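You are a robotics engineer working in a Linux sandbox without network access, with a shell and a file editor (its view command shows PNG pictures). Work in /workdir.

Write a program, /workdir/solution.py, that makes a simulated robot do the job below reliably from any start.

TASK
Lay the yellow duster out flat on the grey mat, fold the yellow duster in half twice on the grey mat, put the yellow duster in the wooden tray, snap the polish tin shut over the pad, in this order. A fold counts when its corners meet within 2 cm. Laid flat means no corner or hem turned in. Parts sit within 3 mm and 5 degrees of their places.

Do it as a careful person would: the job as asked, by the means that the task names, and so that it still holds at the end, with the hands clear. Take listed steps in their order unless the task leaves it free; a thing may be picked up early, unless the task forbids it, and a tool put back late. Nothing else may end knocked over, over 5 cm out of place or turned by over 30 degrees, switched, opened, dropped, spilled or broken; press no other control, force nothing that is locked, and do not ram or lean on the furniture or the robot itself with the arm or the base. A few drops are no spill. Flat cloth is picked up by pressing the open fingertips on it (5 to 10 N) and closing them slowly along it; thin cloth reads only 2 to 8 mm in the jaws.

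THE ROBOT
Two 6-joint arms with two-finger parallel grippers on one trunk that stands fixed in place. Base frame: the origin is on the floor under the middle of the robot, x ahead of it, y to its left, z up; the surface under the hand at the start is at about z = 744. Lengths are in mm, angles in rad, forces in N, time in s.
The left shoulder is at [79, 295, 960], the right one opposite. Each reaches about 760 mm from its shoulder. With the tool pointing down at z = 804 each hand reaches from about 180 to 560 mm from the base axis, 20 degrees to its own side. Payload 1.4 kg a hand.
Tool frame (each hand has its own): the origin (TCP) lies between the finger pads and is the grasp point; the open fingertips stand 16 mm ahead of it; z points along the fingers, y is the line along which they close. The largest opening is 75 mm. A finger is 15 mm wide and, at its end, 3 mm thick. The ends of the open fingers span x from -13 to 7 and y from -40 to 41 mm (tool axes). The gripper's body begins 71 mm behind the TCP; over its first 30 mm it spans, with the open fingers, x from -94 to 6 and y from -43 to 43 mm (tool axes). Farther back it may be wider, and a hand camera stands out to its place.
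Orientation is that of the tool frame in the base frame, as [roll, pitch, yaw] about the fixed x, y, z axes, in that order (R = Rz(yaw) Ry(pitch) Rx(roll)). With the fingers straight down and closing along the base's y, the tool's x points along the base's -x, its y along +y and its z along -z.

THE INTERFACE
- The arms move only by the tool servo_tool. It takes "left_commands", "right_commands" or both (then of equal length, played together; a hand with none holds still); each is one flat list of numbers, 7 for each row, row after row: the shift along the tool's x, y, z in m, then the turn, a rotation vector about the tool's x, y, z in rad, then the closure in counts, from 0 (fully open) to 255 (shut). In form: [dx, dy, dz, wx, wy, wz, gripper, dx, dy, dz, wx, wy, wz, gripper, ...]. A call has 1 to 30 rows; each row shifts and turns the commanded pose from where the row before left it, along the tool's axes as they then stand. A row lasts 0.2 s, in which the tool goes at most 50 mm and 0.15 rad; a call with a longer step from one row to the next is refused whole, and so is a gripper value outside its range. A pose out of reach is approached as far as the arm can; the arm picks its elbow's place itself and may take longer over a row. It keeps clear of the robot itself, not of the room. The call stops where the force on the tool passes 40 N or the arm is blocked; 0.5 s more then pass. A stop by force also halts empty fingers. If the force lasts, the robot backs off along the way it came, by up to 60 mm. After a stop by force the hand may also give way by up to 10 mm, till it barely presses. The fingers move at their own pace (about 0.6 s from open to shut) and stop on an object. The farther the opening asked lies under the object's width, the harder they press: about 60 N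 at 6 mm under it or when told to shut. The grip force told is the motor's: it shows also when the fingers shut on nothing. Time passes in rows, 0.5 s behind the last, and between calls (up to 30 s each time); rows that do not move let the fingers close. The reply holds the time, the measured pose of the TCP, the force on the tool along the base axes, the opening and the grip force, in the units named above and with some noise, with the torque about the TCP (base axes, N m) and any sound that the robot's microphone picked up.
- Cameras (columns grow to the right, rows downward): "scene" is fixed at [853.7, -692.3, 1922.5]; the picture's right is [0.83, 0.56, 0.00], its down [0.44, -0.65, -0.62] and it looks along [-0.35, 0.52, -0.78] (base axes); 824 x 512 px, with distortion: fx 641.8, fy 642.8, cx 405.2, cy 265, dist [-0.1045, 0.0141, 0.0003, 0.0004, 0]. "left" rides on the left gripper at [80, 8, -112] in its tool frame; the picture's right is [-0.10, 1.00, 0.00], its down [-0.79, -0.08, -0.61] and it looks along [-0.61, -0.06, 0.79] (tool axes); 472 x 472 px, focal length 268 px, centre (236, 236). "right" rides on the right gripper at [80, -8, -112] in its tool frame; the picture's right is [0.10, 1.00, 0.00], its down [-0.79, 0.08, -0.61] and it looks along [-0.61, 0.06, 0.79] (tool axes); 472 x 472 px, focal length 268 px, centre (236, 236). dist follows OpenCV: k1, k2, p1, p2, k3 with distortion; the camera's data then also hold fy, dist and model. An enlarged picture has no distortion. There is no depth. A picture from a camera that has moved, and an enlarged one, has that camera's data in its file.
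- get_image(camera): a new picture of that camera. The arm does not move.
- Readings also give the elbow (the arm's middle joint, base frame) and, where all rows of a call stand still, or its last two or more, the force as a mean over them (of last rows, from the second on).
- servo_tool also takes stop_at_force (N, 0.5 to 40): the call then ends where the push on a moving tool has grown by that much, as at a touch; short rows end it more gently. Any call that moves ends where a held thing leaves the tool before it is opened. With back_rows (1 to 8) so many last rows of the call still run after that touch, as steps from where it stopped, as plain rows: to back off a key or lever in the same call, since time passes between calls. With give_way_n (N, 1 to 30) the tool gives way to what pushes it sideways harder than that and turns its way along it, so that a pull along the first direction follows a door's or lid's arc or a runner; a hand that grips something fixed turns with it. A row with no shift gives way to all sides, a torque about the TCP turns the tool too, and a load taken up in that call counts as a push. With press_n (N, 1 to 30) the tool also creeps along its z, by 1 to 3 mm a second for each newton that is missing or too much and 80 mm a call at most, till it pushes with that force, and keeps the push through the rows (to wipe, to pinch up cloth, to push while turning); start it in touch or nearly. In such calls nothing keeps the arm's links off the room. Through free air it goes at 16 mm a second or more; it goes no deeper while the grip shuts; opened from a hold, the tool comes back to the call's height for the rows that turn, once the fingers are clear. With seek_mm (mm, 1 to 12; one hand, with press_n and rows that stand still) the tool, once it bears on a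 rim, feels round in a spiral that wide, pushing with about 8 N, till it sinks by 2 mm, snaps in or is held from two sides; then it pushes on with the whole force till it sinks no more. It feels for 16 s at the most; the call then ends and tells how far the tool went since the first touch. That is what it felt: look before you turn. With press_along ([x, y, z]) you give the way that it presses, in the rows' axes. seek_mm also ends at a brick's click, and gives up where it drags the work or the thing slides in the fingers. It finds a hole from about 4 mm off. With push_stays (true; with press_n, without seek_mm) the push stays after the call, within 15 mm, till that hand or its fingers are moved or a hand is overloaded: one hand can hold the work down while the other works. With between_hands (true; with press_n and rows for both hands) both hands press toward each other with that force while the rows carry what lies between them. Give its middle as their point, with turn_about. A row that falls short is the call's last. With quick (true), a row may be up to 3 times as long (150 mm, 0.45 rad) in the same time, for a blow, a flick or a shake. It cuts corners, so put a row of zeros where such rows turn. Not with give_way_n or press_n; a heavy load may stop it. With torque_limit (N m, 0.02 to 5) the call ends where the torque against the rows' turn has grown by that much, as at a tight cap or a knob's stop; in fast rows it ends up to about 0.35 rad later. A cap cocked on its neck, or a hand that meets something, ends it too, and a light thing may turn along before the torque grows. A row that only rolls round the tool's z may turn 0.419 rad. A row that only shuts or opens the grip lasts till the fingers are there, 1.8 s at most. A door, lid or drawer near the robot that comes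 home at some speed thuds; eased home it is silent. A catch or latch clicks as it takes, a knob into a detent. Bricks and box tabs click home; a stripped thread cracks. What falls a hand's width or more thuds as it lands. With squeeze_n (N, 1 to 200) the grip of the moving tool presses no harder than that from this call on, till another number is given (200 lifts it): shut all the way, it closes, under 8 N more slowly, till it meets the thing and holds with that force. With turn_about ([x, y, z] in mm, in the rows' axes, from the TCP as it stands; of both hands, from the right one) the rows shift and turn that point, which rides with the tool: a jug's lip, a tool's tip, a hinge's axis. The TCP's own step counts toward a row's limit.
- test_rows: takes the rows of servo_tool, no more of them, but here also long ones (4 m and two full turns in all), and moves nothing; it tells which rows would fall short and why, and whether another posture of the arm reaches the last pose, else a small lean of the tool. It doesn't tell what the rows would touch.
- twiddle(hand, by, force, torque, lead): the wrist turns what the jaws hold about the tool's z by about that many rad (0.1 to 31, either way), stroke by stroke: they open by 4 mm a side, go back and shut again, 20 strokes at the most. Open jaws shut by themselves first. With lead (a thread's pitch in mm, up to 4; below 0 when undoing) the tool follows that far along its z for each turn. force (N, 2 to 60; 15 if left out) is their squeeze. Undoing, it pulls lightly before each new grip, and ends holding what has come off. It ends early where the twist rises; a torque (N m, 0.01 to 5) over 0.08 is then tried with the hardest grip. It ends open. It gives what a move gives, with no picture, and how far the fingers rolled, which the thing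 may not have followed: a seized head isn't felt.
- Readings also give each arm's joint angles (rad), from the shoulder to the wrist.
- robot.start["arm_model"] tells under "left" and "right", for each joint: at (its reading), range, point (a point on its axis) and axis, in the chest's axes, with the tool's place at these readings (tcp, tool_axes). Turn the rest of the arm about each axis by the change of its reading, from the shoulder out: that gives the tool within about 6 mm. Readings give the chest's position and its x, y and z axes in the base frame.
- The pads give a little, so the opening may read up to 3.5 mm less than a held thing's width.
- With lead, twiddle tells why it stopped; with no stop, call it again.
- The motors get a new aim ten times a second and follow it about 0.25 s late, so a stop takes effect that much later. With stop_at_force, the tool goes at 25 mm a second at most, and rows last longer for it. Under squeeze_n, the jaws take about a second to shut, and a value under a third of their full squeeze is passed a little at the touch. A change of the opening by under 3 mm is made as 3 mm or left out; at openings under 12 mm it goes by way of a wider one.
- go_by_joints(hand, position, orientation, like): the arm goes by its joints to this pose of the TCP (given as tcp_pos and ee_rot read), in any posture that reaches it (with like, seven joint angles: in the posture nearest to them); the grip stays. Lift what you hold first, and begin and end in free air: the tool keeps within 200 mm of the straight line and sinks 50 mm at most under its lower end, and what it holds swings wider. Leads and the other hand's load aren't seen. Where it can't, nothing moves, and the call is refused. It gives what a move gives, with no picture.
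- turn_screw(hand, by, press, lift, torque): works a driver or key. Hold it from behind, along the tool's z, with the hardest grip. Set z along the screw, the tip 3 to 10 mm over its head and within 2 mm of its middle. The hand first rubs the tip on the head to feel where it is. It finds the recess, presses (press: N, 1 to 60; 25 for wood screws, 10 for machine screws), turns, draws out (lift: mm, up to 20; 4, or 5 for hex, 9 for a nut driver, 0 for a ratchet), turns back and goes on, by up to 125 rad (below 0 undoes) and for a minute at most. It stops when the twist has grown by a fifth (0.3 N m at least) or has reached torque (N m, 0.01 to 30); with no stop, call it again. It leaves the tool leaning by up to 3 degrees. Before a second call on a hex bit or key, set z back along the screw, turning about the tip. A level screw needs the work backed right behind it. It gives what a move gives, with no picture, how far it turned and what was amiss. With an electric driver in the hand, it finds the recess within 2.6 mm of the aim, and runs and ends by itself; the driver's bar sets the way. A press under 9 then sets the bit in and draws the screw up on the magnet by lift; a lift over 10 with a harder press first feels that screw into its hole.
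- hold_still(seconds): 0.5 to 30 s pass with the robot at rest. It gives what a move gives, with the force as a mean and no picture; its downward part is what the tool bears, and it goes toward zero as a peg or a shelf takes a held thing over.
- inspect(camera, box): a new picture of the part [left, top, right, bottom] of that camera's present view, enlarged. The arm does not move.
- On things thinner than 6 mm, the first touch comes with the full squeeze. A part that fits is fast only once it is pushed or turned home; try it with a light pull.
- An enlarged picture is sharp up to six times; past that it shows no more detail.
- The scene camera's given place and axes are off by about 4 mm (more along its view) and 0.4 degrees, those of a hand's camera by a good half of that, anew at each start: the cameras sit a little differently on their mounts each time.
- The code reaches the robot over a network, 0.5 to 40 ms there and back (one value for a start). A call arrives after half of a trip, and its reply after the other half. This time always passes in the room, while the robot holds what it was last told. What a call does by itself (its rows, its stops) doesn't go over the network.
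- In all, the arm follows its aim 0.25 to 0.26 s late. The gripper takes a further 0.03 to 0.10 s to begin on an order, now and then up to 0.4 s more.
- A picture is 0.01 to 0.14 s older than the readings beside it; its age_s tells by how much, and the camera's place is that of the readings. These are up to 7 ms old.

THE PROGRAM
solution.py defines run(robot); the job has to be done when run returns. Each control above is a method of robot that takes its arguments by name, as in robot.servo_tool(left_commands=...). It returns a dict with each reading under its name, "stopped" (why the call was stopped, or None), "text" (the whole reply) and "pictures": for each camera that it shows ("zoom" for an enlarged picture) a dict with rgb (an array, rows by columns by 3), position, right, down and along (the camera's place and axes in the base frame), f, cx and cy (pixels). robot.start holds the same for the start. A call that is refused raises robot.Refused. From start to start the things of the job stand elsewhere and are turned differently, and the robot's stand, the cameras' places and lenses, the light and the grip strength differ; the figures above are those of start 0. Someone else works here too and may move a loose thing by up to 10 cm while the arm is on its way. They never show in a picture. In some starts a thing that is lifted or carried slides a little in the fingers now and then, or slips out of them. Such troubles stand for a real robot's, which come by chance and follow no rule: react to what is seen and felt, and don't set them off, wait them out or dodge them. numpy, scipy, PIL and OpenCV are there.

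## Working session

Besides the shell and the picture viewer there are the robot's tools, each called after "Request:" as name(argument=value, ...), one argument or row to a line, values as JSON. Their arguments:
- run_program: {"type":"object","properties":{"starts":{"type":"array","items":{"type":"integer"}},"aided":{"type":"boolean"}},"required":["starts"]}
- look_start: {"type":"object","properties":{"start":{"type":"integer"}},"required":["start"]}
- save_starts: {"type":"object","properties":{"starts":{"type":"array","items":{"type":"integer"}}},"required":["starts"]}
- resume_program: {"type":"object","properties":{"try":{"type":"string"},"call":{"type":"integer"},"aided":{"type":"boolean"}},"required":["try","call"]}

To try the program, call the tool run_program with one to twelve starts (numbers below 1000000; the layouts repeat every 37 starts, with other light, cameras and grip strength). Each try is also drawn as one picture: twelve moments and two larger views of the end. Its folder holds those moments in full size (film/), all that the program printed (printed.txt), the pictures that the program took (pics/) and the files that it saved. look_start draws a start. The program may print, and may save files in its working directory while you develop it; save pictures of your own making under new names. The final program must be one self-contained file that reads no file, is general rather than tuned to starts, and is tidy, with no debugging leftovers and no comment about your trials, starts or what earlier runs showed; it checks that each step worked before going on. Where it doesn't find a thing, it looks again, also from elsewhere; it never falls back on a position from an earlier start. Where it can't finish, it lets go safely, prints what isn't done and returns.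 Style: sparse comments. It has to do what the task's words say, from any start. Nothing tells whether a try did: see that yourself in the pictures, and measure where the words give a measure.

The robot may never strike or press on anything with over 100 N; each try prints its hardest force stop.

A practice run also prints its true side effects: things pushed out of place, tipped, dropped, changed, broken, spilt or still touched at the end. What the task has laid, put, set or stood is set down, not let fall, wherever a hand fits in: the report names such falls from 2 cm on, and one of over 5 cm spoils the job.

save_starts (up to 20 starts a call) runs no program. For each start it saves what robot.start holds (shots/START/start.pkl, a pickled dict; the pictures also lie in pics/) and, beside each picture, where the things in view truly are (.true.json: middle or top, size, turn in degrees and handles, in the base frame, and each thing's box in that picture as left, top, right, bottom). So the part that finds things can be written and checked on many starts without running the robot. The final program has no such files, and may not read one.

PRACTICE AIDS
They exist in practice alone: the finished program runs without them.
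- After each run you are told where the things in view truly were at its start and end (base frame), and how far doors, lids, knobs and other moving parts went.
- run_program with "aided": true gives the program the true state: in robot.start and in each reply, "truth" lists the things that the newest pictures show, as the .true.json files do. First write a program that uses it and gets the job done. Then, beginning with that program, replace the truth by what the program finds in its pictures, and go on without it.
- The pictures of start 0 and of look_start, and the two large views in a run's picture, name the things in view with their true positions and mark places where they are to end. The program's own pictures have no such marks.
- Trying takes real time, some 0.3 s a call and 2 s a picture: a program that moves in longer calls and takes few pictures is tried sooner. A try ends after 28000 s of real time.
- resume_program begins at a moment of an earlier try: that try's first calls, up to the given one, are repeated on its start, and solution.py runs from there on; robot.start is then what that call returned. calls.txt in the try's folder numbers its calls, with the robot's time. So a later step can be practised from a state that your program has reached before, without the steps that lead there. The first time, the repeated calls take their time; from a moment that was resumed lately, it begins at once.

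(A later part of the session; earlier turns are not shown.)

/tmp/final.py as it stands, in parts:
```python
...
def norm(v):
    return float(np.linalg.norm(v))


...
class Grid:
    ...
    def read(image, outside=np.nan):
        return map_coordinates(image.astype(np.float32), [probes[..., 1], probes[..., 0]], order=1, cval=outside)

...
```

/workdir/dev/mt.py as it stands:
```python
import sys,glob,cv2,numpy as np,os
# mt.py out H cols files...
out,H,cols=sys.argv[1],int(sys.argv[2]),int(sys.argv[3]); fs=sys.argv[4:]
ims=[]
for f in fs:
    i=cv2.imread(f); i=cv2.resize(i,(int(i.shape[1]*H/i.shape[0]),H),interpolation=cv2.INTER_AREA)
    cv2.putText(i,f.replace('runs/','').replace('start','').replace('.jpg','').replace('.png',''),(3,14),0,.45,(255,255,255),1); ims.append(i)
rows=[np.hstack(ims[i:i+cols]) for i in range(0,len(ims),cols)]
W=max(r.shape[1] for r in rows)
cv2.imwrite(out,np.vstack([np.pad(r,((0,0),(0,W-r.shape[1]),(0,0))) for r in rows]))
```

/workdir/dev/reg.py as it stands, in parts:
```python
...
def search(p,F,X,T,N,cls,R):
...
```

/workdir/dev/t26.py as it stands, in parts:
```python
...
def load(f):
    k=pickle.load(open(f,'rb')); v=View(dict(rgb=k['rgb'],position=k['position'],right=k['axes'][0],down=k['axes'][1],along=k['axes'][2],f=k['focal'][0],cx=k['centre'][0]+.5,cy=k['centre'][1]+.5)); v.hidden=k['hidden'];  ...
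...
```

View /tmp/a.jpg

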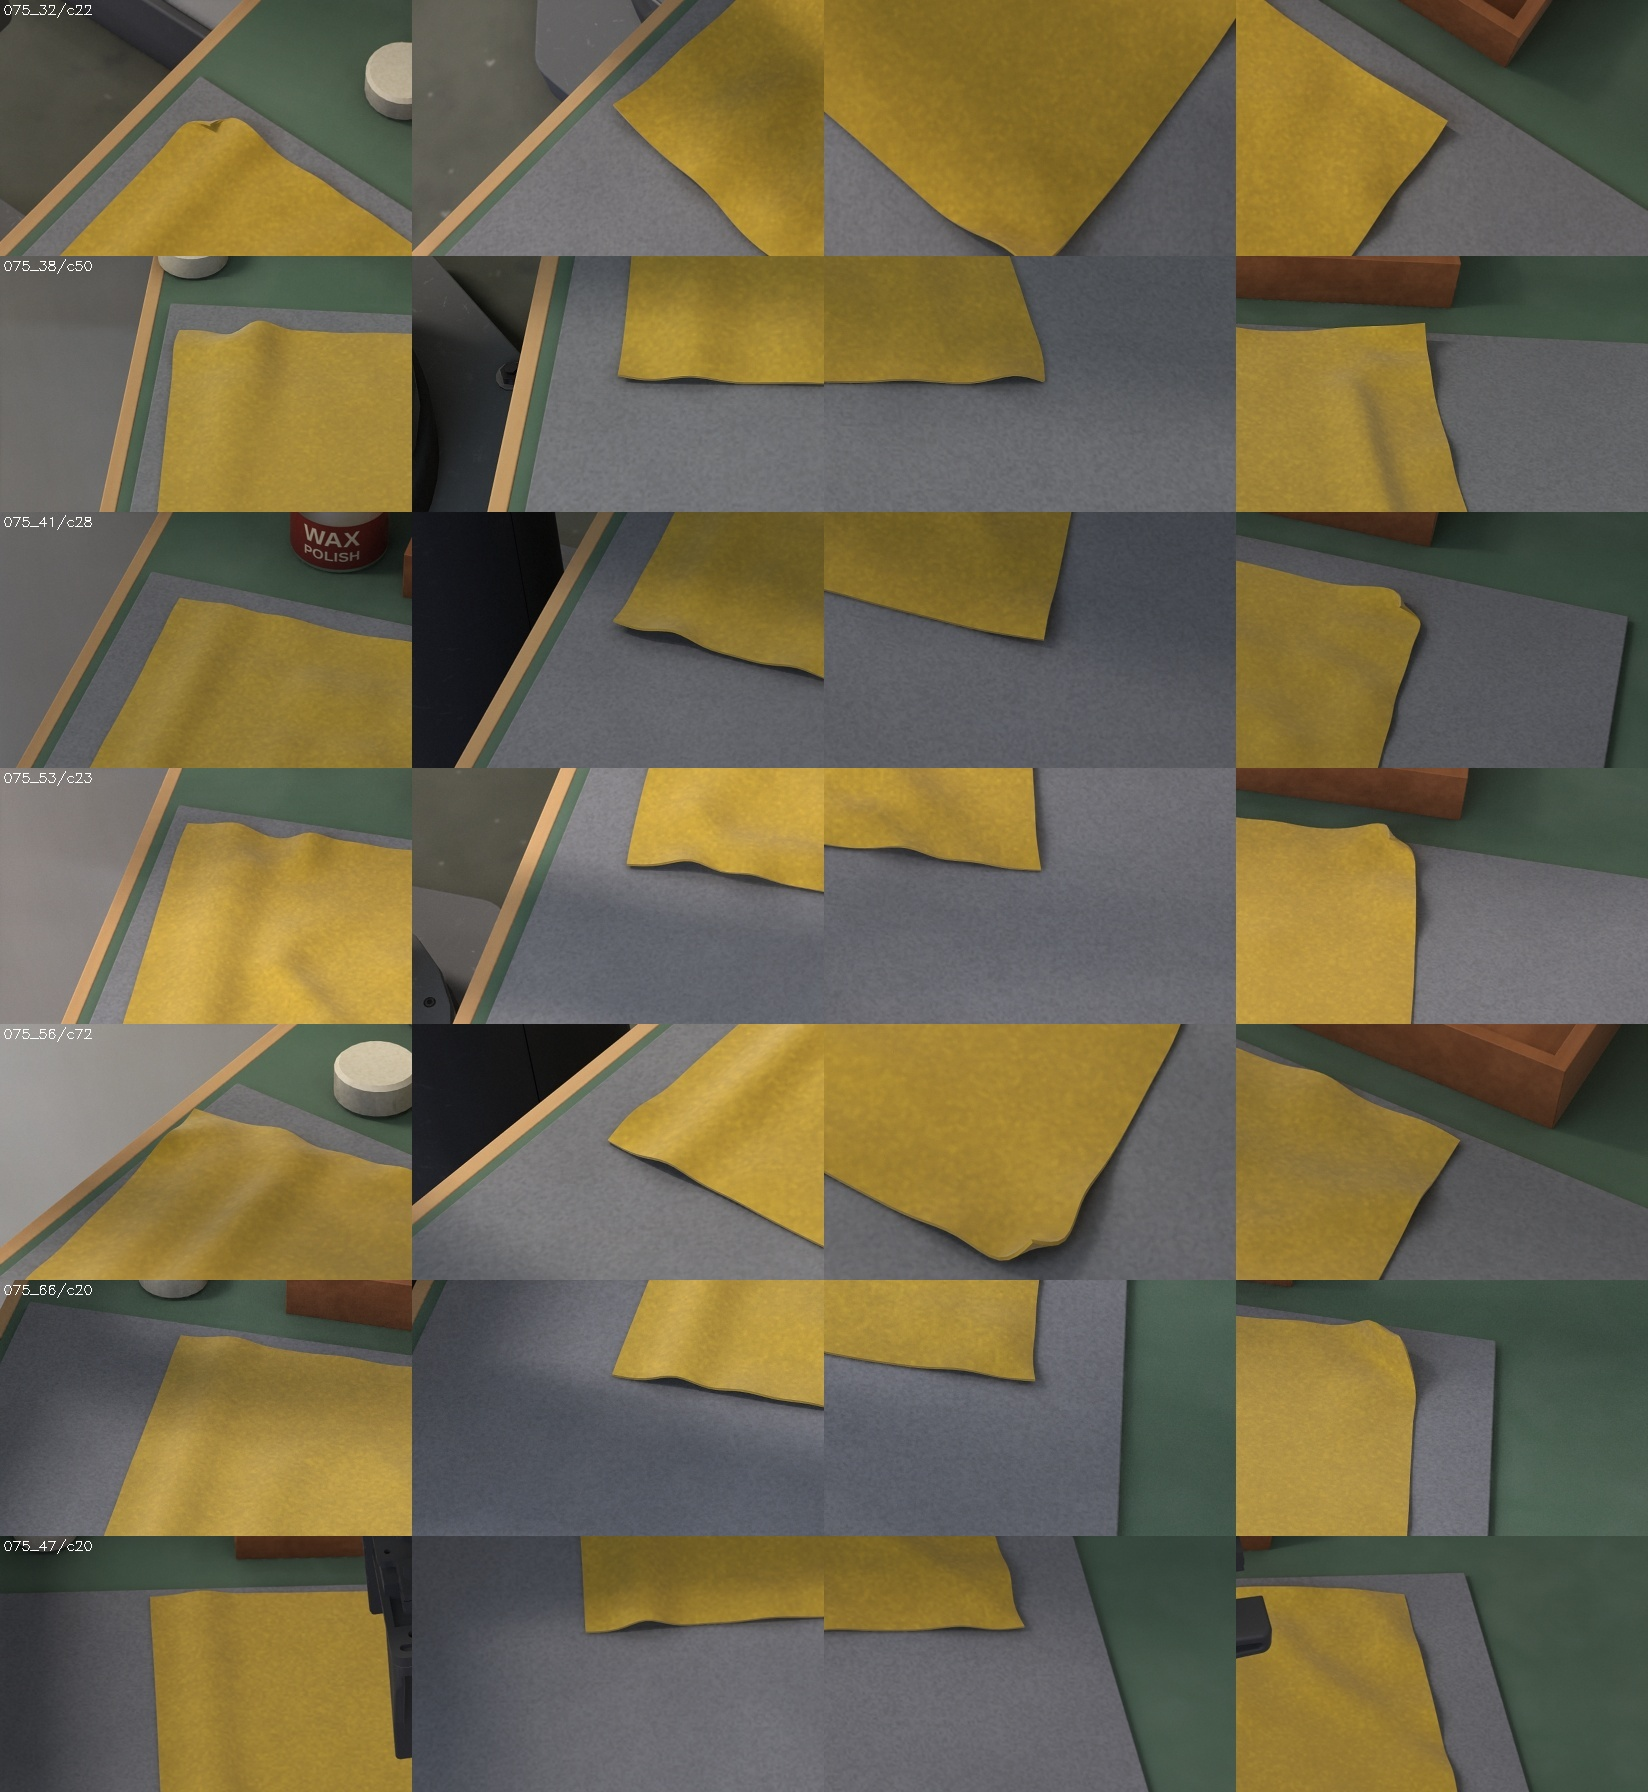

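```bash
cd /workdir; cat > dev/pt.py <<'E'
import sys,re,glob,numpy as np
for run in sys.argv[1:]:
  for d in sorted(glob.glob(f'runs/{run}_start*')):
    out=[]; 
    def order(C): return [int(np.argmax((C[:,:2]-C[:,:2].mean(0))@q)) for q in ([-1,1],[-1,-1],[1,-1],[1,1])]
    on=False
    for l in open(d+'/log.txt'):
        m=re.search(r'TRUE (\[\[.*?\]\]) pairs',l)
        if l.startswith('LAY out'): out.append('\n   OUT'); on=True
        elif l.startswith(('LAY pair','FETCH','STRIP')): on=False
        elif on and m and l.startswith(('SURVEY','PEEK','FLAT')):
            C=np.array(eval(m.group(1))); C=C[order(C)]; w=l.split()
            z=str((C[:,2]-744).tolist()).replace(' ','')
            if w[0]=='PEEK': out.append(f'{w[2][0]}{w[1]}{z}')
            else: out.append(w[0][0]+z+'d%d'%float(re.search(r'dent (\S+)',l).group(1))+str(np.linalg.norm(C-np.roll(C,-1,0),axis=1).round().astype(int).tolist()).replace(' ',''))
        elif on and l.startswith('SMOOTH'): out.append('sm')
    print(d[5:],*out)
E
python3 dev/pt.py 075 | cut -c1-330
```

```text
075_start30 
   OUT S[1,1,5,3]d11[323,333,354,340] l12[1,1,5,3] r14[1,1,1,3] sm S[1,1,1,3]d11[325,334,350,346] sm S[1,1,1,4]d13[332,350,350,346] sm S[1,1,1,4]d13[332,350,350,355] sm S[1,2,1,4]d14[332,349,350,355] 
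   OUT S[2,1,2,4]d4[353,352,357,356] l25[2,1,2,4] r27[2,1,1,4] S[2,1,1,4]d4[357,352,354,352] F[2,1,1,4]d4[357,352,354,352]
075_start32 
   OUT S[7,10,23,16]d20[338,322,338,341] l18[7,9,23,7] r20[7,9,14,7] sm S[7,6,14,7]d10[339,351,348,342] F[7,6,14,7]d10[339,351,348,342] 
   OUT S[6,1,1,11]d16[356,313,335,353] l74[6,1,1,10] r76[6,1,1,10] sm S[6,1,1,10]d15[356,326,331,353]
075_start34 
   OUT S[1,1,1,1]d9[356,351,350,357] l20[1,1,1,1] r22[1,1,1,1] S[1,1,1,1]d5[358,355,342,357] S[1,1,1,1]d5[358,355,342,357] 
   OUT S[1,1,1,1]d26[341,350,356,357] l30[1,1,1,1] r32[1,3,1,1] sm S[1,3,1,1]d7[349,352,345,354] F[1,3,1,1]d7[349,352,345,354] 
   OUT S[1,3,3,1]d47[407,0,407,0] 
   OUT S[21,1,23,21]d44[337,267,367,0] 
   OUT S[21,1,23,21]d44[337,267,367,0] 
   OUT
075_start36 
   OUT S[1,2,1,1]d8[357,350,339,350] l18[2,2,1,1] r20[2,2,1,1] S[2,2,1,1]d4[358,352,344,354] F[2,2,1,1]d4[358,352,344,354]
075_start38 
   OUT S[2,1,6,21]d12[355,349,344,350] r26[2,2,4,22] sm S[2,1,4,22]d14[356,353,343,348] sm S[2,2,4,22]d13[356,354,343,348] S[2,2,4,22]d13[356,354,343,348] 
   OUT S[1,2,2,22]d12[355,355,345,349] r35[1,2,4,22] S[1,2,4,22]d12[355,355,345,346] S[1,2,4,22]d13[355,355,345,346] S[1,2,4,22]d13[355,355,345,346] 
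   OUT S[1,4,2,14]d5[358,348,350,348] r48[1,4,1,14] S[1,4,1,14]d7[358,354,350,347] F[1,4,1,14]d7[358,354,350,347] S[1,3,13,13]d76[204,257,0,306] 
   OUT S[2,1,3,21]d12[348,274,330,337] r83[2,1,2,20] sm S[2,3,2,20]d12[341,299,331,335] sm S[2,6,2,20]d12[335,297,331,335] sm S[2,5,2,20]d12[333,295,331,335] sm S[2,5,2,20]d12[334,294,331,335] 
   OUT
075_start41 
   OUT S[1,3,5,24]d12[358,348,335,348] l24[1,3,5,12] r26[1,6,4,11] S[1,6,4,11]d6[357,356,334,346] F[1,6,4,11]d6[357,356,334,346]
075_start43 
   OUT S[2,2,15,1]d9[357,346,345,354] l18[2,2,15,1] r20[2,2,1,1] S[2,2,1,1]d5[359,348,345,356] F[2,2,1,1]d5[359,348,345,356]
075_start46 
   OUT S[1,14,5,15]d82[347,350,187,309] 
   OUT S[1,1,1,8]d89[353,255,335,348] 
   OUT S[1,1,1,9]d23[352,221,346,349] 
   OUT S[1,1,5,3]d79[357,351,346,353] 
   OUT S[1,1,5,4]d82[344,349,346,351] 
   OUT S[1,1,1,11]d85[356,350,336,345] 
   OUT S[1,1,1,11]d87[356,350,338,346] 
   OUT S[1,7,4,17]d85[347,348,345,351] 
   OUT S[1,1,5,16]d87[352,323,347,354] 
   OUT S[1,1,4,15]d90[352,321,346,353] 
   OUT S[1,2,5,5]d81[342,347,349,356] 
   OUT S[1,1,7,5]d93[351,323,347,350] 
   OUT
075_start47 
   OUT S[1,1,6,1]d10[358,349,351,354] l16[1,1,5,1] r18[1,1,4,1] S[1,1,4,1]d8[358,352,347,356] F[1,1,4,1]d8[358,352,347,356]
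075_start53 
   OUT S[1,2,5,13]d13[357,353,331,320] l19[1,2,5,16] r21[1,3,1,16] S[1,3,1,16]d6[358,353,332,333] F[1,3,1,16]d6[358,353,332,333]
075_start56 
   OUT S[1,1,3,13]d12[358,346,338,356] l22[1,1,4,8] r24[1,1,1,8] sm S[1,1,1,8]d12[359,348,336,354] r27[1,1,1,8] S[1,1,1,8]d14[359,349,337,354] S[1,1,1,8]d14[359,349,337,354] 
   OUT S[1,1,1,8]d10[354,348,346,357] l35[2,1,1,7] r37[1,1,3,7] S[1,1,3,7]d9[357,354,340,357] r40[1,1,3,5] S[1,1,3,5]d7[357,355,337,357] F[1,1,3,5]d7[357,355,337,357] 
   OUT S[2,1,10,3]d12[342,340,337,333] l67[2,1,10,2] r69[2,1,11,2] sm S[4,1,11,2]d9[349,350,338,353] sm S[4,1,11,2]d8[349,350,338,352] F[4,1,11,2]d8[349,350,338,352]
075_start66 
   OUT S[1,1,3,18]d19[358,352,334,335] l16[1,1,3,12] r18[1,1,4,12] S[1,1,4,12]d9[358,354,342,342] F[1,1,4,12]d9[358,354,342,342] 
   OUT S[2,12,1,20]d10[339,336,333,290] l78[1,12,1,12] r80[1,12,1,12] sm S[1,12,1,12]d13[333,343,335,302] sm S[1,12,1,12]d13[337,343,335,293] sm S[1,13,1,12]d13[337,343,335,292] sm S[1,12,1,12]d14[335,344,335,291] 
   OUT
```

```bash
cd /workdir; grep -n "^VIEW\|^LAY out" runs/075_start46/log.txt | awk '{print $1,$2}' | tr '\n' ' ' | cut -c1-900; echo; grep -B1 "^SURVEY" runs/075_start46/log.txt | grep VIEW | awk '{print $2}' | tr '\n' ' '; echo;  grep -B1 "^SURVEY" runs/075_start38/log.txt | grep VIEW | awk '{print $2}' | tr '\n' ' '; echo;  grep -B1 "^SURVEY" runs/075_start34/log.txt | grep VIEW | awk '{print $2}' | tr '\n' ' '
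```

```text
10:VIEW 1 16:VIEW 2 36:VIEW 3 42:VIEW 4 73:VIEW 6 80:VIEW 7 82:LAY out 86:VIEW 8 88:VIEW 9 99:VIEW 10 127:VIEW 12 133:VIEW 13 161:VIEW 15 169:VIEW 16 171:LAY out 175:VIEW 17 177:VIEW 18 187:VIEW 19 212:VIEW 21 214:LAY out 218:VIEW 22 220:VIEW 23 228:VIEW 24 249:VIEW 26 255:VIEW 27 288:VIEW 29 295:VIEW 30 297:LAY out 301:VIEW 31 303:VIEW 32 316:VIEW 33 339:VIEW 35 341:LAY out 345:VIEW 36 347:VIEW 37 358:VIEW 38 380:VIEW 40 386:VIEW 41 417:VIEW 43 424:VIEW 44 426:LAY out 430:VIEW 45 432:VIEW 46 440:VIEW 47 461:VIEW 49 463:LAY out 467:VIEW 50 469:VIEW 51 477:VIEW 52 499:VIEW 54 505:VIEW 55 535:VIEW 57 542:VIEW 58 544:LAY out 548:VIEW 59 550:VIEW 60 558:VIEW 61 587:VIEW 63 589:LAY out 593:VIEW 64 595:VIEW 65 603:VIEW 66 624:VIEW 68 626:LAY out 630:VIEW 69 632:VIEW 70 644:VIEW 71 665:VIEW 73 671:VIEW 74 701:VIEW 76 708:VIEW 77 710:LAY out 714:VIEW 78 716:VIEW 79 726:VIEW 80 748:VIEW 82 750:LA

1 3 7 12 16 21 26 30 35 40 44 49 54 58 63 68 73 77 82 87 91 
1 3 7 11 15 19 24 27 28 33 36 37 41 46 49 54 58 60 64 68 72 76 81 84 85 86 87 
1 5 9 13 18 23 28 33 47 52 54 58 60 63 65 67 71 72 73 77 
```

```bash
cd /workdir; R=runs/075_start; python3 dev/mt.py /tmp/a.jpg 400 4 ${R}46/v12.jpg ${R}46/v26.jpg ${R}46/v35.jpg ${R}46/v49.jpg ${R}38/v24.jpg ${R}38/v37.jpg ${R}38/v81.jpg ${R}38/v87.jpg ${R}34/v23.jpg ${R}34/v28.jpg ${R}34/v47.jpg ${R}34/v71.jpg
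```

```text
(no output)
```

View /tmp/a.jpg

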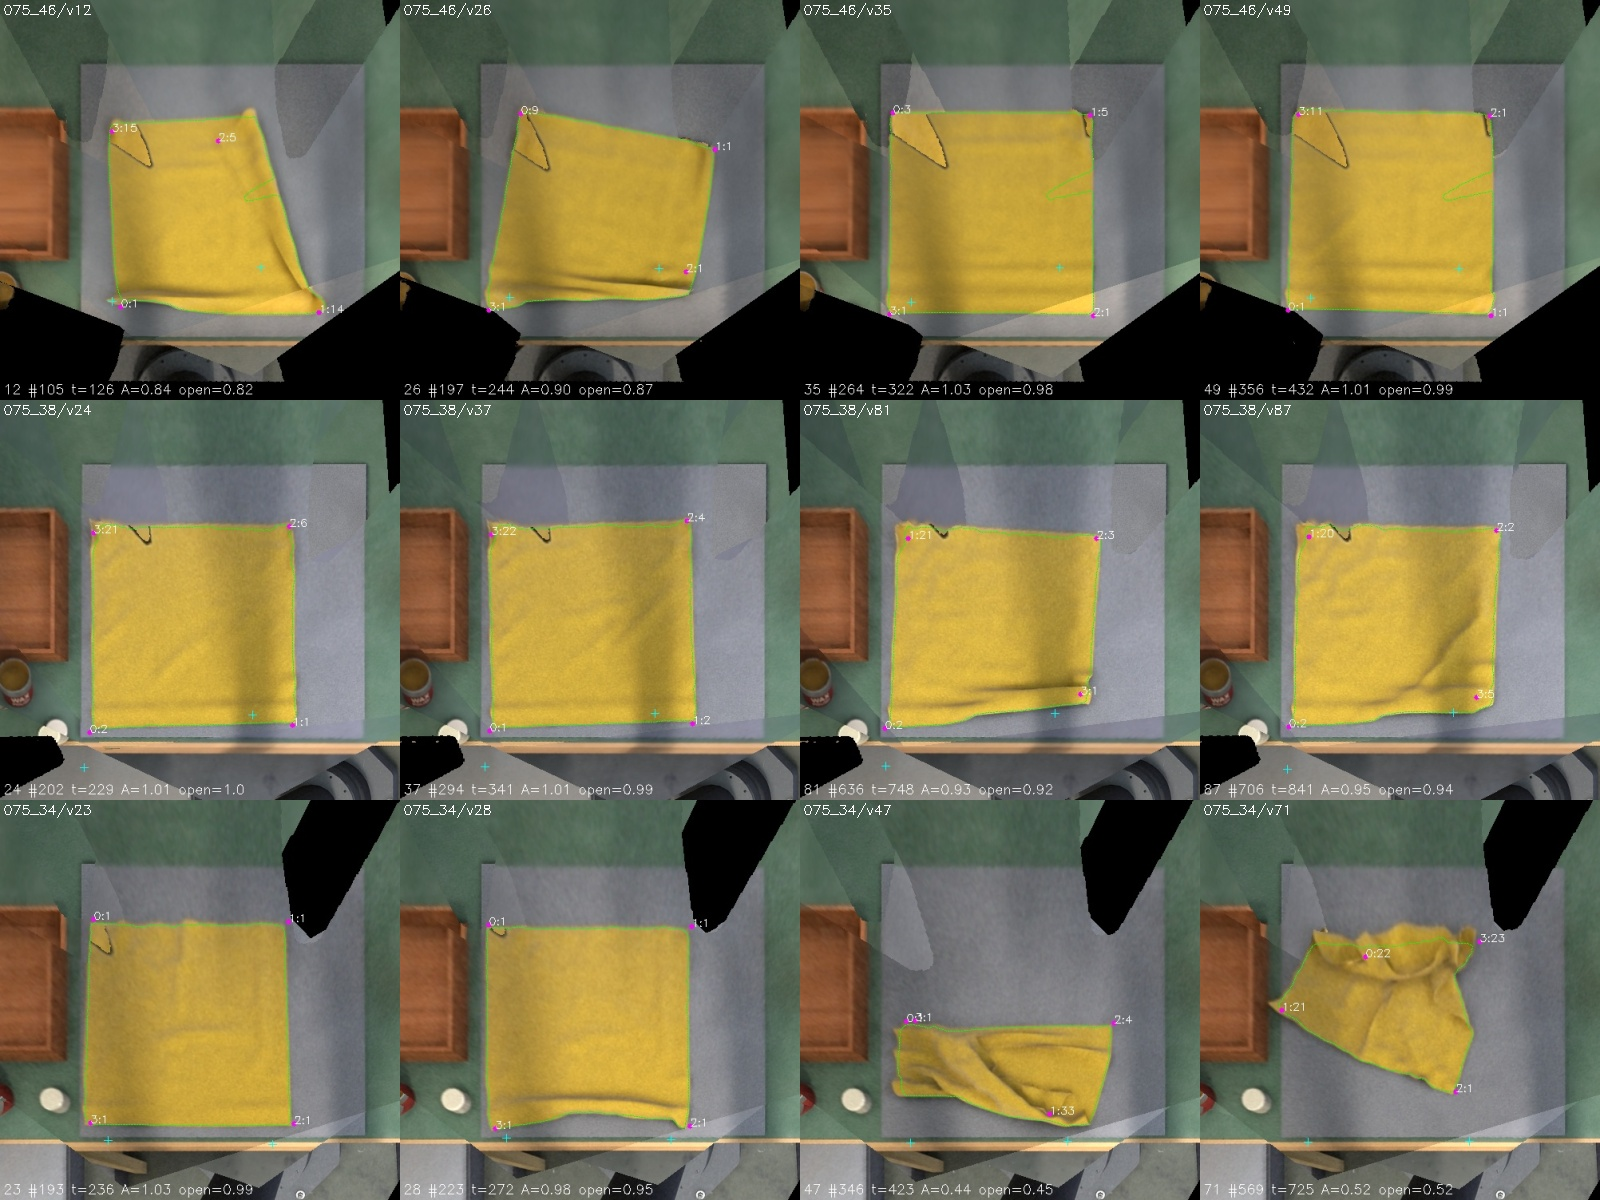

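```bash
cd /workdir; R=runs/075_start; python3 dev/mt.py /tmp/a.jpg 380 4 ${R}41/pl24.jpg ${R}53/pl19.jpg ${R}66/pl16.jpg ${R}56/pr69.jpg ${R}32/pr20.jpg ${R}32/pl18.jpg ${R}56/pl22.jpg ${R}43/pr20.jpg; grep -n "VIEW 35" -B8 ${R}46/log.txt | cut -c1-160; ls ${R}46/pics | sed -n 1,400p | grep -E "^26[0-4]"
```

```text
331-  #256 servo_tool t=313.6 w=747 5 {'press_n': 6} l[342, 142, 762] F[-2, -1, 9] g2.2
332-  #257 servo_tool t=315.1 w=752 5 {'press_n': 6} r[346, -191, 765] F[-1, 1, -1] g2.0
333-  #258 servo_tool t=316.7 w=756 5 {'press_n': 6} r[346, -191, 761] F[-1, 1, 9] g2.0
334-  #259 servo_tool t=318.6 w=762 7 {'press_n': 6} l[320, 139, 764] F[4, -1, 8] g45.8 r[328, -190, 762] F[4, 0, 9] g46.0
335-  #260 servo_tool t=319.6 w=764 2  l[307, 146, 839] F[-1, -1, 0] g46.0 r[312, -194, 836] F[1, 0, 0] g46.5
336-  #261 servo_tool t=322.5 w=767 12  l[308, 112, 1085] F[-1, 1, 0] g72.5 r[373, -143, 1029] F[-2, 0, -1] g72.5
337-  sighted left 93 [ 1.5  0.9 -2.1] [ 0.4  0.2 -0.3]
338-  sighted right 75 [-2.1  0.3  0.9] [-0.1 -0.3  0.4]
339:VIEW 35 #264 t=322 A=1.03 corners [[649, 154, 747], [646, -192, 749], [295, -198, 745], [296, 159, 745]] open 0.98 top 753.0
262_zoom.json
262_zoom.png
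263_left.json
263_left.png
264_right.json
264_right.png
```

View /tmp/a.jpg

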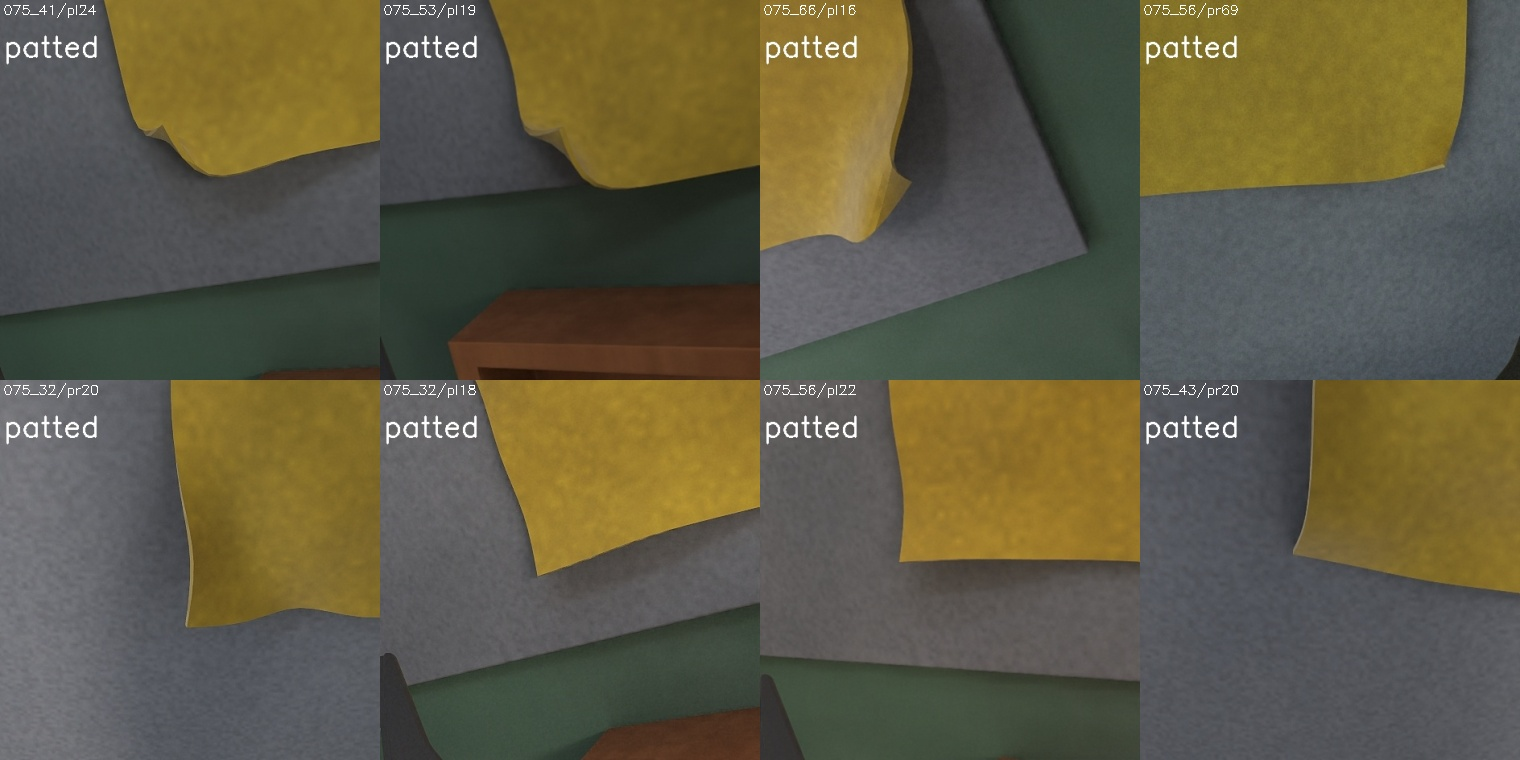

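```bash
cd /workdir; R=runs/075_start; python3 dev/mt.py /tmp/a.jpg 400 4 ${R}46/pics/262_zoom.png ${R}46/pics/263_left.png ${R}46/pics/264_right.png; awk '/^FLAT/{p=1} /^STRIP/{print; exit} p' ${R}34/log.txt | grep -v "uneven\|sighted" | cut -c1-200; awk '/^FLAT/{p=1} /^STRIP/{print; exit} p' ${R}56/log.txt | grep -v "uneven\|sighted\|^  #" | cut -c1-200
```

```text
FLAT lengths [356.3 346.2 344.8 343.1] dent 7.03 area 1.01 yaw 0.11 TRUE [[734, 158, 745], [732, -187, 745], [380, -190, 747], [380, 159, 745]] pairs [345. 345. 349. 349.] all 496 top 753.0
CORNERS 34 flat
  #273 servo_tool t=337.2 w=738 13  l[549, 152, 898] F[-2, 0, -1] g74.2 r[552, -180, 901] F[0, -1, 0] g74.5
VIEW 35 #276 t=337 A=1.02 corners [[734, 158, 745], [732, -187, 745], [380, -190, 747], [380, 159, 745]] open 0.98 top 753.0
VIEW 36 #277 t=337 A=0.86 corners [[734, 158, 745], [732, -187, 745], [380, -190, 747], [380, 159, 745]] open 0.98 top 753.0
  #278 servo_tool t=339.9 w=744 4  l[552, 150, 790] F[0, 0, 1] g40.3
  #279 servo_tool t=340.8 w=745 1  l[549, 150, 763] F[-3, 1, 0] g40.3
  #280 servo_tool t=342.3 w=748 5 {'press_n': 8} l[549, 150, 762] F[-1, 0, 8] g40.3
  #281 servo_tool t=343.3 w=750 2 {'press_n': 8} l[549, 152, 762] F[2, -1, 11] g40.3
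  #282 servo_tool t=344.2 w=752 2 {'press_n': 8} l[550, 152, 762] F[-4, 0, 7] g40.3
  #283 servo_tool t=345.2 w=754 2 {'press_n': 8} l[549, 152, 761] F[1, -1, 11] g40.3
  #284 servo_tool t=352.5 w=770 7 {'press_n': 8} l[551, 152, 762] F[1, -1, 12] g1.7
NIP left => 1.7 at [552.5 150.1] err [-1.1  1.4  3.1] att [ -8.6   0.1 -90.5]
VIEW 37 #285 t=352 A=0.85 corners [[717, 174, 745], [733, -183, 745], [381, -187, 747], [394, 168, 745]] open 0.96 top 755.0
  #286 servo_tool t=354.3 w=775 4  r[551, -177, 791] F[-4, -1, 0] g39.5
  #287 servo_tool t=355.1 w=778 1  r[550, -177, 768] F[1, 0, 0] g39.5
  #288 servo_tool t=356.7 w=781 5 {'press_n': 8} r[550, -178, 759] F[1, 2, 9] g39.5
  #289 servo_tool t=357.6 w=784 2 {'press_n': 8} r[550, -178, 758] F[-2, 0, 8] g39.5
  #290 servo_tool t=358.6 w=786 2 {'press_n': 8} r[550, -179, 759] F[2, 2, 10] g39.5
  #291 servo_tool t=359.6 w=789 2 {'press_n': 8} r[550, -179, 759] F[2, 2, 10] g39.5
  #292 servo_tool t=360.5 w=791 2 {'press_n': 8} r[550, -179, 759] F[-3, 0, 7] g39.5
  #293 servo_tool t=363.1 w=799 7 {'press_n': 8} r[550, -179, 758] F[-2, 0, 8] g1.7
NIP right => 1.7 at [ 552.9 -172. ] err [-0.6 -0.6 -2.8] att [ 2.9  0.  90.5]
  #294 servo_tool t=364.6 w=804 5  l[547, 150, 948] F[-1, 0, -2] g1.7 r[546, -179, 948] F[2, 1, -1] g1.7
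  #295 servo_tool t=366.6 w=809 7  l[631, 34, 954] F[0, 0, 0] g1.7 r[636, -299, 962] F[-2, 0, 0] g1.7
SNAP 38 half corners [[648, 41, 775], [643, -311, 790], [645, -326, 807], [640, 28, 775]] open 0.1 top 961.0 [644.2  33.7 944.6] [ 646.1 -294.6  947.7]
  #297 servo_tool t=369.6 w=821 12  l[394, 28, 767] F[3, -2, 4] g1.7 r[386, -299, 766] F[2, 0, 1] g1.7
  #298 servo_tool t=370.8 w=825 3  l[379, 32, 765] F[2, -2, 1] g29.7 r[369, -300, 766] F[2, 0, 0] g30.2
  #299 servo_tool t=371.7 w=827 2  l[375, 34, 842] F[-1, 0, -1] g29.7 r[368, -302, 848] F[1, 0, 0] g30.2
  #300 servo_tool t=374.7 w=830 12  l[284, 137, 1087] F[0, 1, -2] g74.8 r[279, -159, 1087] F[0, 0, -1] g75.0
VIEW 39 #303 t=375 A=0.52 corners [[552, 55, 745], [557, -302, 745], [530, -318, 748], [551, 37, 745]] open 0.52 top 765.0
CORNERS 40 strip
STRIP lengths [355.2 183.6 370.1 160.1] dent 20.68 flat was [356.3 346.2 344.8 343.1] TRUE [[552, 55, 745], [557, -302, 745], [530, -318, 748], [551, 37, 745]] pairs [18. 32. 32. 18.] all 374 top 765.
FLAT lengths [359.7 347.5 340.8 354.2] dent 7.73 area 1.02 yaw -0.95 TRUE [[742, 148, 749], [737, -189, 747], [382, -196, 745], [385, 161, 745]] pairs [337. 337. 355. 357.] all 498 top 755.0
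CORNERS 42 flat
VIEW 43 #322 t=397 A=1.02 corners [[742, 148, 749], [737, -189, 747], [382, -196, 745], [385, 161, 745]] open 0.99 top 755.0
VIEW 44 #323 t=397 A=0.94 corners [[742, 148, 749], [737, -189, 747], [382, -196, 745], [385, 161, 745]] open 0.99 top 755.0
NIP left => 1.7 at [576.9 140.4] err [-0.5 -1.8  0.3] att [-31.5   1.1 -92. ]
VIEW 45 #328 t=405 A=0.85 corners [[727, 163, 749], [737, -189, 747], [382, -192, 745], [402, 166, 745]] open 0.96 top 756.0
NIP right => 0.0 at [ 563.8 -177.1] err [0.5 0.2 0.9] att [ 8.6 -0.  90. ]
VIEW 46 #339 t=423 A=0.83 corners [[727, 163, 749], [737, -189, 747], [391, -195, 745], [401, 163, 745]] open 0.95 top 756.0
NIP right => 2.0 at [ 568.1 -176.6] err [-1.2 -0.4  0.3] att [11.5  0.2 90.8]
SNAP 47 half corners [[642, 44, 796], [657, -304, 787], [647, -323, 784], [638, 33, 767]] open 0.1 top 959.0 [652.4  26.3 945.6] [ 652.7 -298.2  943.8]
VIEW 48 #358 t=446 A=0.52 corners [[540, 47, 753], [554, -303, 749], [552, -325, 745], [568, 32, 748]] open 0.52 top 766.0
CORNERS 49 strip
STRIP lengths [356.2 173.4 370.8 172.8] dent 16.96 flat was [359.7 347.5 340.8 354.2] TRUE [[540, 47, 753], [554, -303, 749], [552, -325, 745], [568, 32, 748]] pairs [32. 22. 22. 32.] all 372 top 766.
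```

View /tmp/a.jpg

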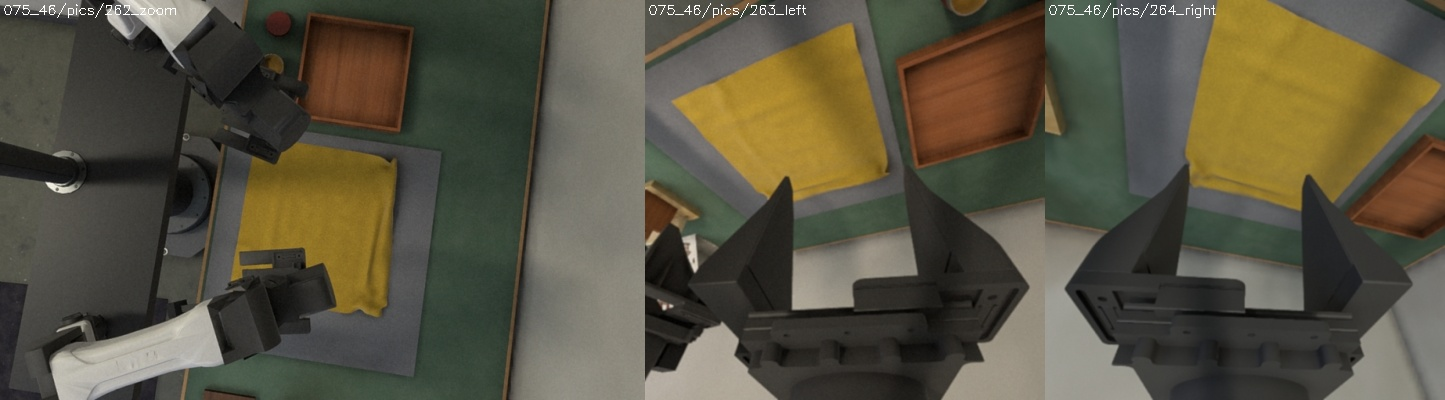

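```bash
cd /workdir; cat > dev/hist.py <<'E'
import sys,re,glob,numpy as np
rows=[]
for d in sorted(glob.glob('runs/0[3-9]*_start*')):
    if int(d[5:8])<int(sys.argv[1]): continue
    try: L=open(d+'/log.txt').read().split('\n')
    except: continue
    C=None; hist=[[] for _ in range(4)]; mode='?'; wait=False; fresh=any(l.startswith('calibrated') for l in L[:40])
    if not fresh: continue
    for l in L:
        if l.startswith('VIEW') and 'corners' in l:
            C=np.array(eval(l[l.index('[['):l.index(']]')+2]))
            if wait:
                wait=False
                o=[int(np.argmax((C[:,:2]-C[:,:2].mean(0))@q)) for q in ([-1,1],[-1,-1],[1,-1],[1,1])]
                op=float(l.split('open')[1].split()[0])
                if len(set(o))==4 and op>0.9:
                    for k,nm in ((2,'FR'),(3,'FL')): rows.append((d[5:],nm,C[o[k],2]-744,' '.join(hist[o[k]])))
        elif l.startswith('LAY pair'): mode='p' if l.split()[-1]=='True' else 'q'
        elif l.startswith('LAY out'): mode='O'
        elif l.startswith('FETCH'): mode='F'
        elif l.startswith(('FLAT','UNFOLD')): break
        elif l.startswith('SNAP') and 'taut' in l and mode=='O': wait=True
        elif l.startswith('NIP') and C is not None and ' at ' in l:
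            p=np.array(re.search(r'at \[(.*?)\]',l).group(1).split(),float); dd=np.linalg.norm(C[:,:2]-p,axis=1); i=dd.argmin()
            if dd[i]<50: hist[i].append(f"{mode}{l.split()[1][0]}{dd[i]:.0f}"+('' if float(l.split()[3])>1 else 'x'))
for r in sorted(rows,key=lambda r:(r[1],r[2])): print(r[1],r[2],r[3],end=' | ')
print(len(rows))
E
python3 dev/hist.py 40 | fold -w 230
```

```text
FL 1 pl16 | FL 1 pl19 | FL 1 pl22 | FL 1 pl17 | FL 1 pl17 | FL 1 pl17 | FL 1 pl17 | FL 1  | FL 1 pl26 | FL 1 pl26 Or23 | FL 1 Ol24 Ol27 pl5 | FL 1 pl28 | FL 1 pl28 | FL 1 pl41 | FL 1 pl18 | FL 1 pr21 pl29 pl14 | FL 1 pl20 | FL 1 p
l20 | FL 1 pl43 | FL 1  | FL 1  | FL 1 pl41 | FL 1 pl18 pl7 | FL 1  | FL 2 pl17 pl25 | FL 2 pl17 pl20 | FL 3 pl7 | FL 3  | FL 3 Ol31 pl12 pl10 | FL 4 pl29 | FL 4 pl14 | FL 4 pl16 pl32 | FL 4 pl24 pl44 | FL 4  | FL 4 Ol31 pl12 pl10
 | FL 5 pl21 | FL 5 pl17 | FL 5 pl7 | FL 5 pl20 | FL 5 pl18 | FL 5 Ol31 pl12 pl10 Ol23 Ol24 pl12 pl11 | FL 5 Ol31 pl12 pl10 Ol23 Ol24 pl12 pl11 | FL 6 pl16 pl32 Or9 pl45 | FL 7 Ol32 Ol29 pl16 | FL 7  | FL 7 pl30 | FL 7 pl30 | FL 7
 pl30 | FL 7 pr19 Ol34 Ol36 pl18 | FL 8 Ol32 Ol29 pl16 | FL 8 pl50 | FL 8 pl19 | FL 9 pl17 | FL 9 pl16 pl26 pl4 | FL 9 pl26 | FL 9 pl21 | FL 9 pl22 | FL 10 pl18 | FL 10 pl16 pl32 Or9 pl45 | FL 10 pl31 pl26 | FL 10 Ol35 Ol39 pl23 |
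 FL 10 pr19 Ol34 Ol36 pl18 | FL 11 pl30 | FL 11 pl16 pl26 | FL 11 pl18 pl27 | FL 11 ql20 pl6 | FL 11 pl12 Ol23 Ol24 Ol32 Ol22 pl12 | FL 11 pl12 Ol23 Ol24 Ol32 Ol22 pl12 | FL 12 pl44 | FL 13 Ol34 pl18 | FL 13 pl19 ql23 | FL 13 pl31
 pl26 | FL 13 pl13 pl16 | FL 13 pl19 | FL 14 pl13 | FL 14 Ol34 pl18 | FL 14 pl15 | FL 14 pl23 | FL 14 pl27 | FL 14 pl42 Ol39 Ol40 pl21 | FL 15 Ol31 pl12 pl10 Ol23 Ol24 pl12 | FL 16 pl17 | FL 16 Ol31 pl12 pl10 Ol23 Ol24 pl12 | FL 1
7 pl24 | FL 17 pl38 | FL 17 pl19 pl17 | FL 17 Ol31 pl12 pl10 Ol23 Ol24 pl12 | FL 18 pl17 pl5 | FL 18 pl19 pl14 | FL 18 pl18 Or17 pl37 pl13 | FL 18 pl18 pl19 | FL 19 pl20 pl18 | FL 19 pl19 pl14 | FL 20 pl48 pl12 pl15 pl7 | FL 20 ql
8 | FL 20 ql8 | FL 20 pl19 pl26 | FL 20 pl17 pl23 | FL 21 pl25 pl26 | FL 22 pl27 pl31 | FL 22 pl25 pl26 | FL 24 Fr24 pr32 pl11 | FL 25 pl19 pl24 | FR 1 pr8 | FR 1 Fr48 pr20 | FR 1 pr13 | FR 1 pr5 | FR 1  | FR 1 Fr19 pr24 | FR 1 Fr
19 pr24 | FR 1  | FR 1 pr12 pr12 | FR 1 pr12 pr12 | FR 1  | FR 1 pr38 | FR 1 pr25 | FR 1 pr19 | FR 1 pr6 | FR 1 pr3 | FR 1 pl28 pr25 pr21 pr34 | FR 1 pl28 pr25 pr21 pr34 | FR 1 pl28 pr25 pr21 pr34 | FR 1 ql24 pl40 pr37 | FR 1 ql24
 pl40 pr37 | FR 1 pl47 | FR 1 pr21x pr21 | FR 1 pr11 Or32 Or36 pr7 | FR 1 pr10 | FR 1  | FR 1 pr23 | FR 1 pr47 | FR 1 pr25 | FR 1 Fr25 pr16 pr20 | FR 1 pr22 pr16 | FR 1 pr22 pr16 | FR 1 pr21 pr13 | FR 1 Or8 Or15 Or34 Or35 pr22 | F
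R 1 Or8 Or15 Or34 Or35 pr22 | FR 1 Fr24 pr21 pr30 | FR 2 pr7 | FR 2 pr3 | FR 2 Fr23 | FR 2 pl20 pr25 | FR 2 pr24 | FR 2 pr15 | FR 2 Fr27 pr27 pr21 Or32 Or36 pr14 | FR 3 pr15 | FR 3 Fr26 pr32 pr23 | FR 3 Fr24 pr21 pr30 | FR 3 pr21 
| FR 4 pr17 | FR 4 Ol31 pr49 pr26 | FR 4 Or40 pr22 pr11 Or33 Or34 pr17 | FR 4 Or40 pr22 pr11 Or33 Or34 pr17 | FR 5 pr19 pr15 | FR 5 pr3 | FR 5 pr13 | FR 5 pr24 | FR 5 pr35 | FR 5 Or40 pr22 pr11 | FR 5 Or40 pr22 pr11 | FR 5 Or40 pr
22 pr11 Or33 Or34 pr17 | FR 5 Or40 pr22 pr11 Or33 Or34 pr17 pr12 | FR 5 pr26 | FR 6 pr23 | FR 6 pr16 | FR 6 pr16 | FR 6 pr13 | FR 6 pl15 Fr23 pr24 | FR 6 pr15 | FR 6 pr18 | FR 7 pr25 | FR 7 pr25 | FR 7 pr16 | FR 7 Ol31 pr49 pr26 |
 FR 7 pr25 | FR 7 pr21 | FR 7 pr19 | FR 7 Or40 pr22 pr11 Or33 Or34 pr17 pr12 | FR 8 pr8 | FR 8 Ol37 Fr24 pr31 | FR 9 pr15 pr22 | FR 9 pr11 | FR 10 qr19 | FR 10 pr17 pr21 | FR 10 pr19 | FR 11 Fr8 pr29 qr21 | FR 11 Fr8 pr29 qr21 | F
R 11 Or13 Or23 pr17 | FR 12 pr15 | FR 12 pr23 | FR 12 pr18 | FR 12 pr11 | FR 12 pl15 Fr23 pr24 | FR 14 pl29 Fr26 pr17 | FR 14 pr16 | FR 14 pr19 Or34 pr23 | FR 15 pr18 Or30 Or28 pr21 | FR 15 pr12 | FR 16 Fr30 pr36 pr24 | FR 18 Or31
 pr17 | FR 19 Or31 pr17 | FR 19 Or13 Or23 pr17 | FR 23 pr16 | FR 24 pl14 Or29 Or40 pr22 | FR 24 pl14 Or29 Or40 pr22 | 206
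```

```bash
cd /workdir; R=runs/075_start; for s in 30 36 43 47 41 53 66 32; do ls ${R}$s/g*.jpg | head -1; done > /tmp/l; for s in 30 36 43 47 41 53 66 32; do f=$(ls ${R}$s/g*.pkl | head -1); python3 - $f $s <<'E'
import pickle,sys,cv2
d=pickle.load(open(sys.argv[1],'rb')); cv2.imwrite(f'/tmp/z{sys.argv[2]}.jpg',d['views'][1]['rgb'][...,::-1])
E
done; python3 dev/mt.py /tmp/a.jpg 400 4 /tmp/z{30,36,43,47}.jpg $(head -4 /tmp/l) /tmp/z{41,53,66,32}.jpg $(tail -4 /tmp/l)
```

```text
(no output)
```

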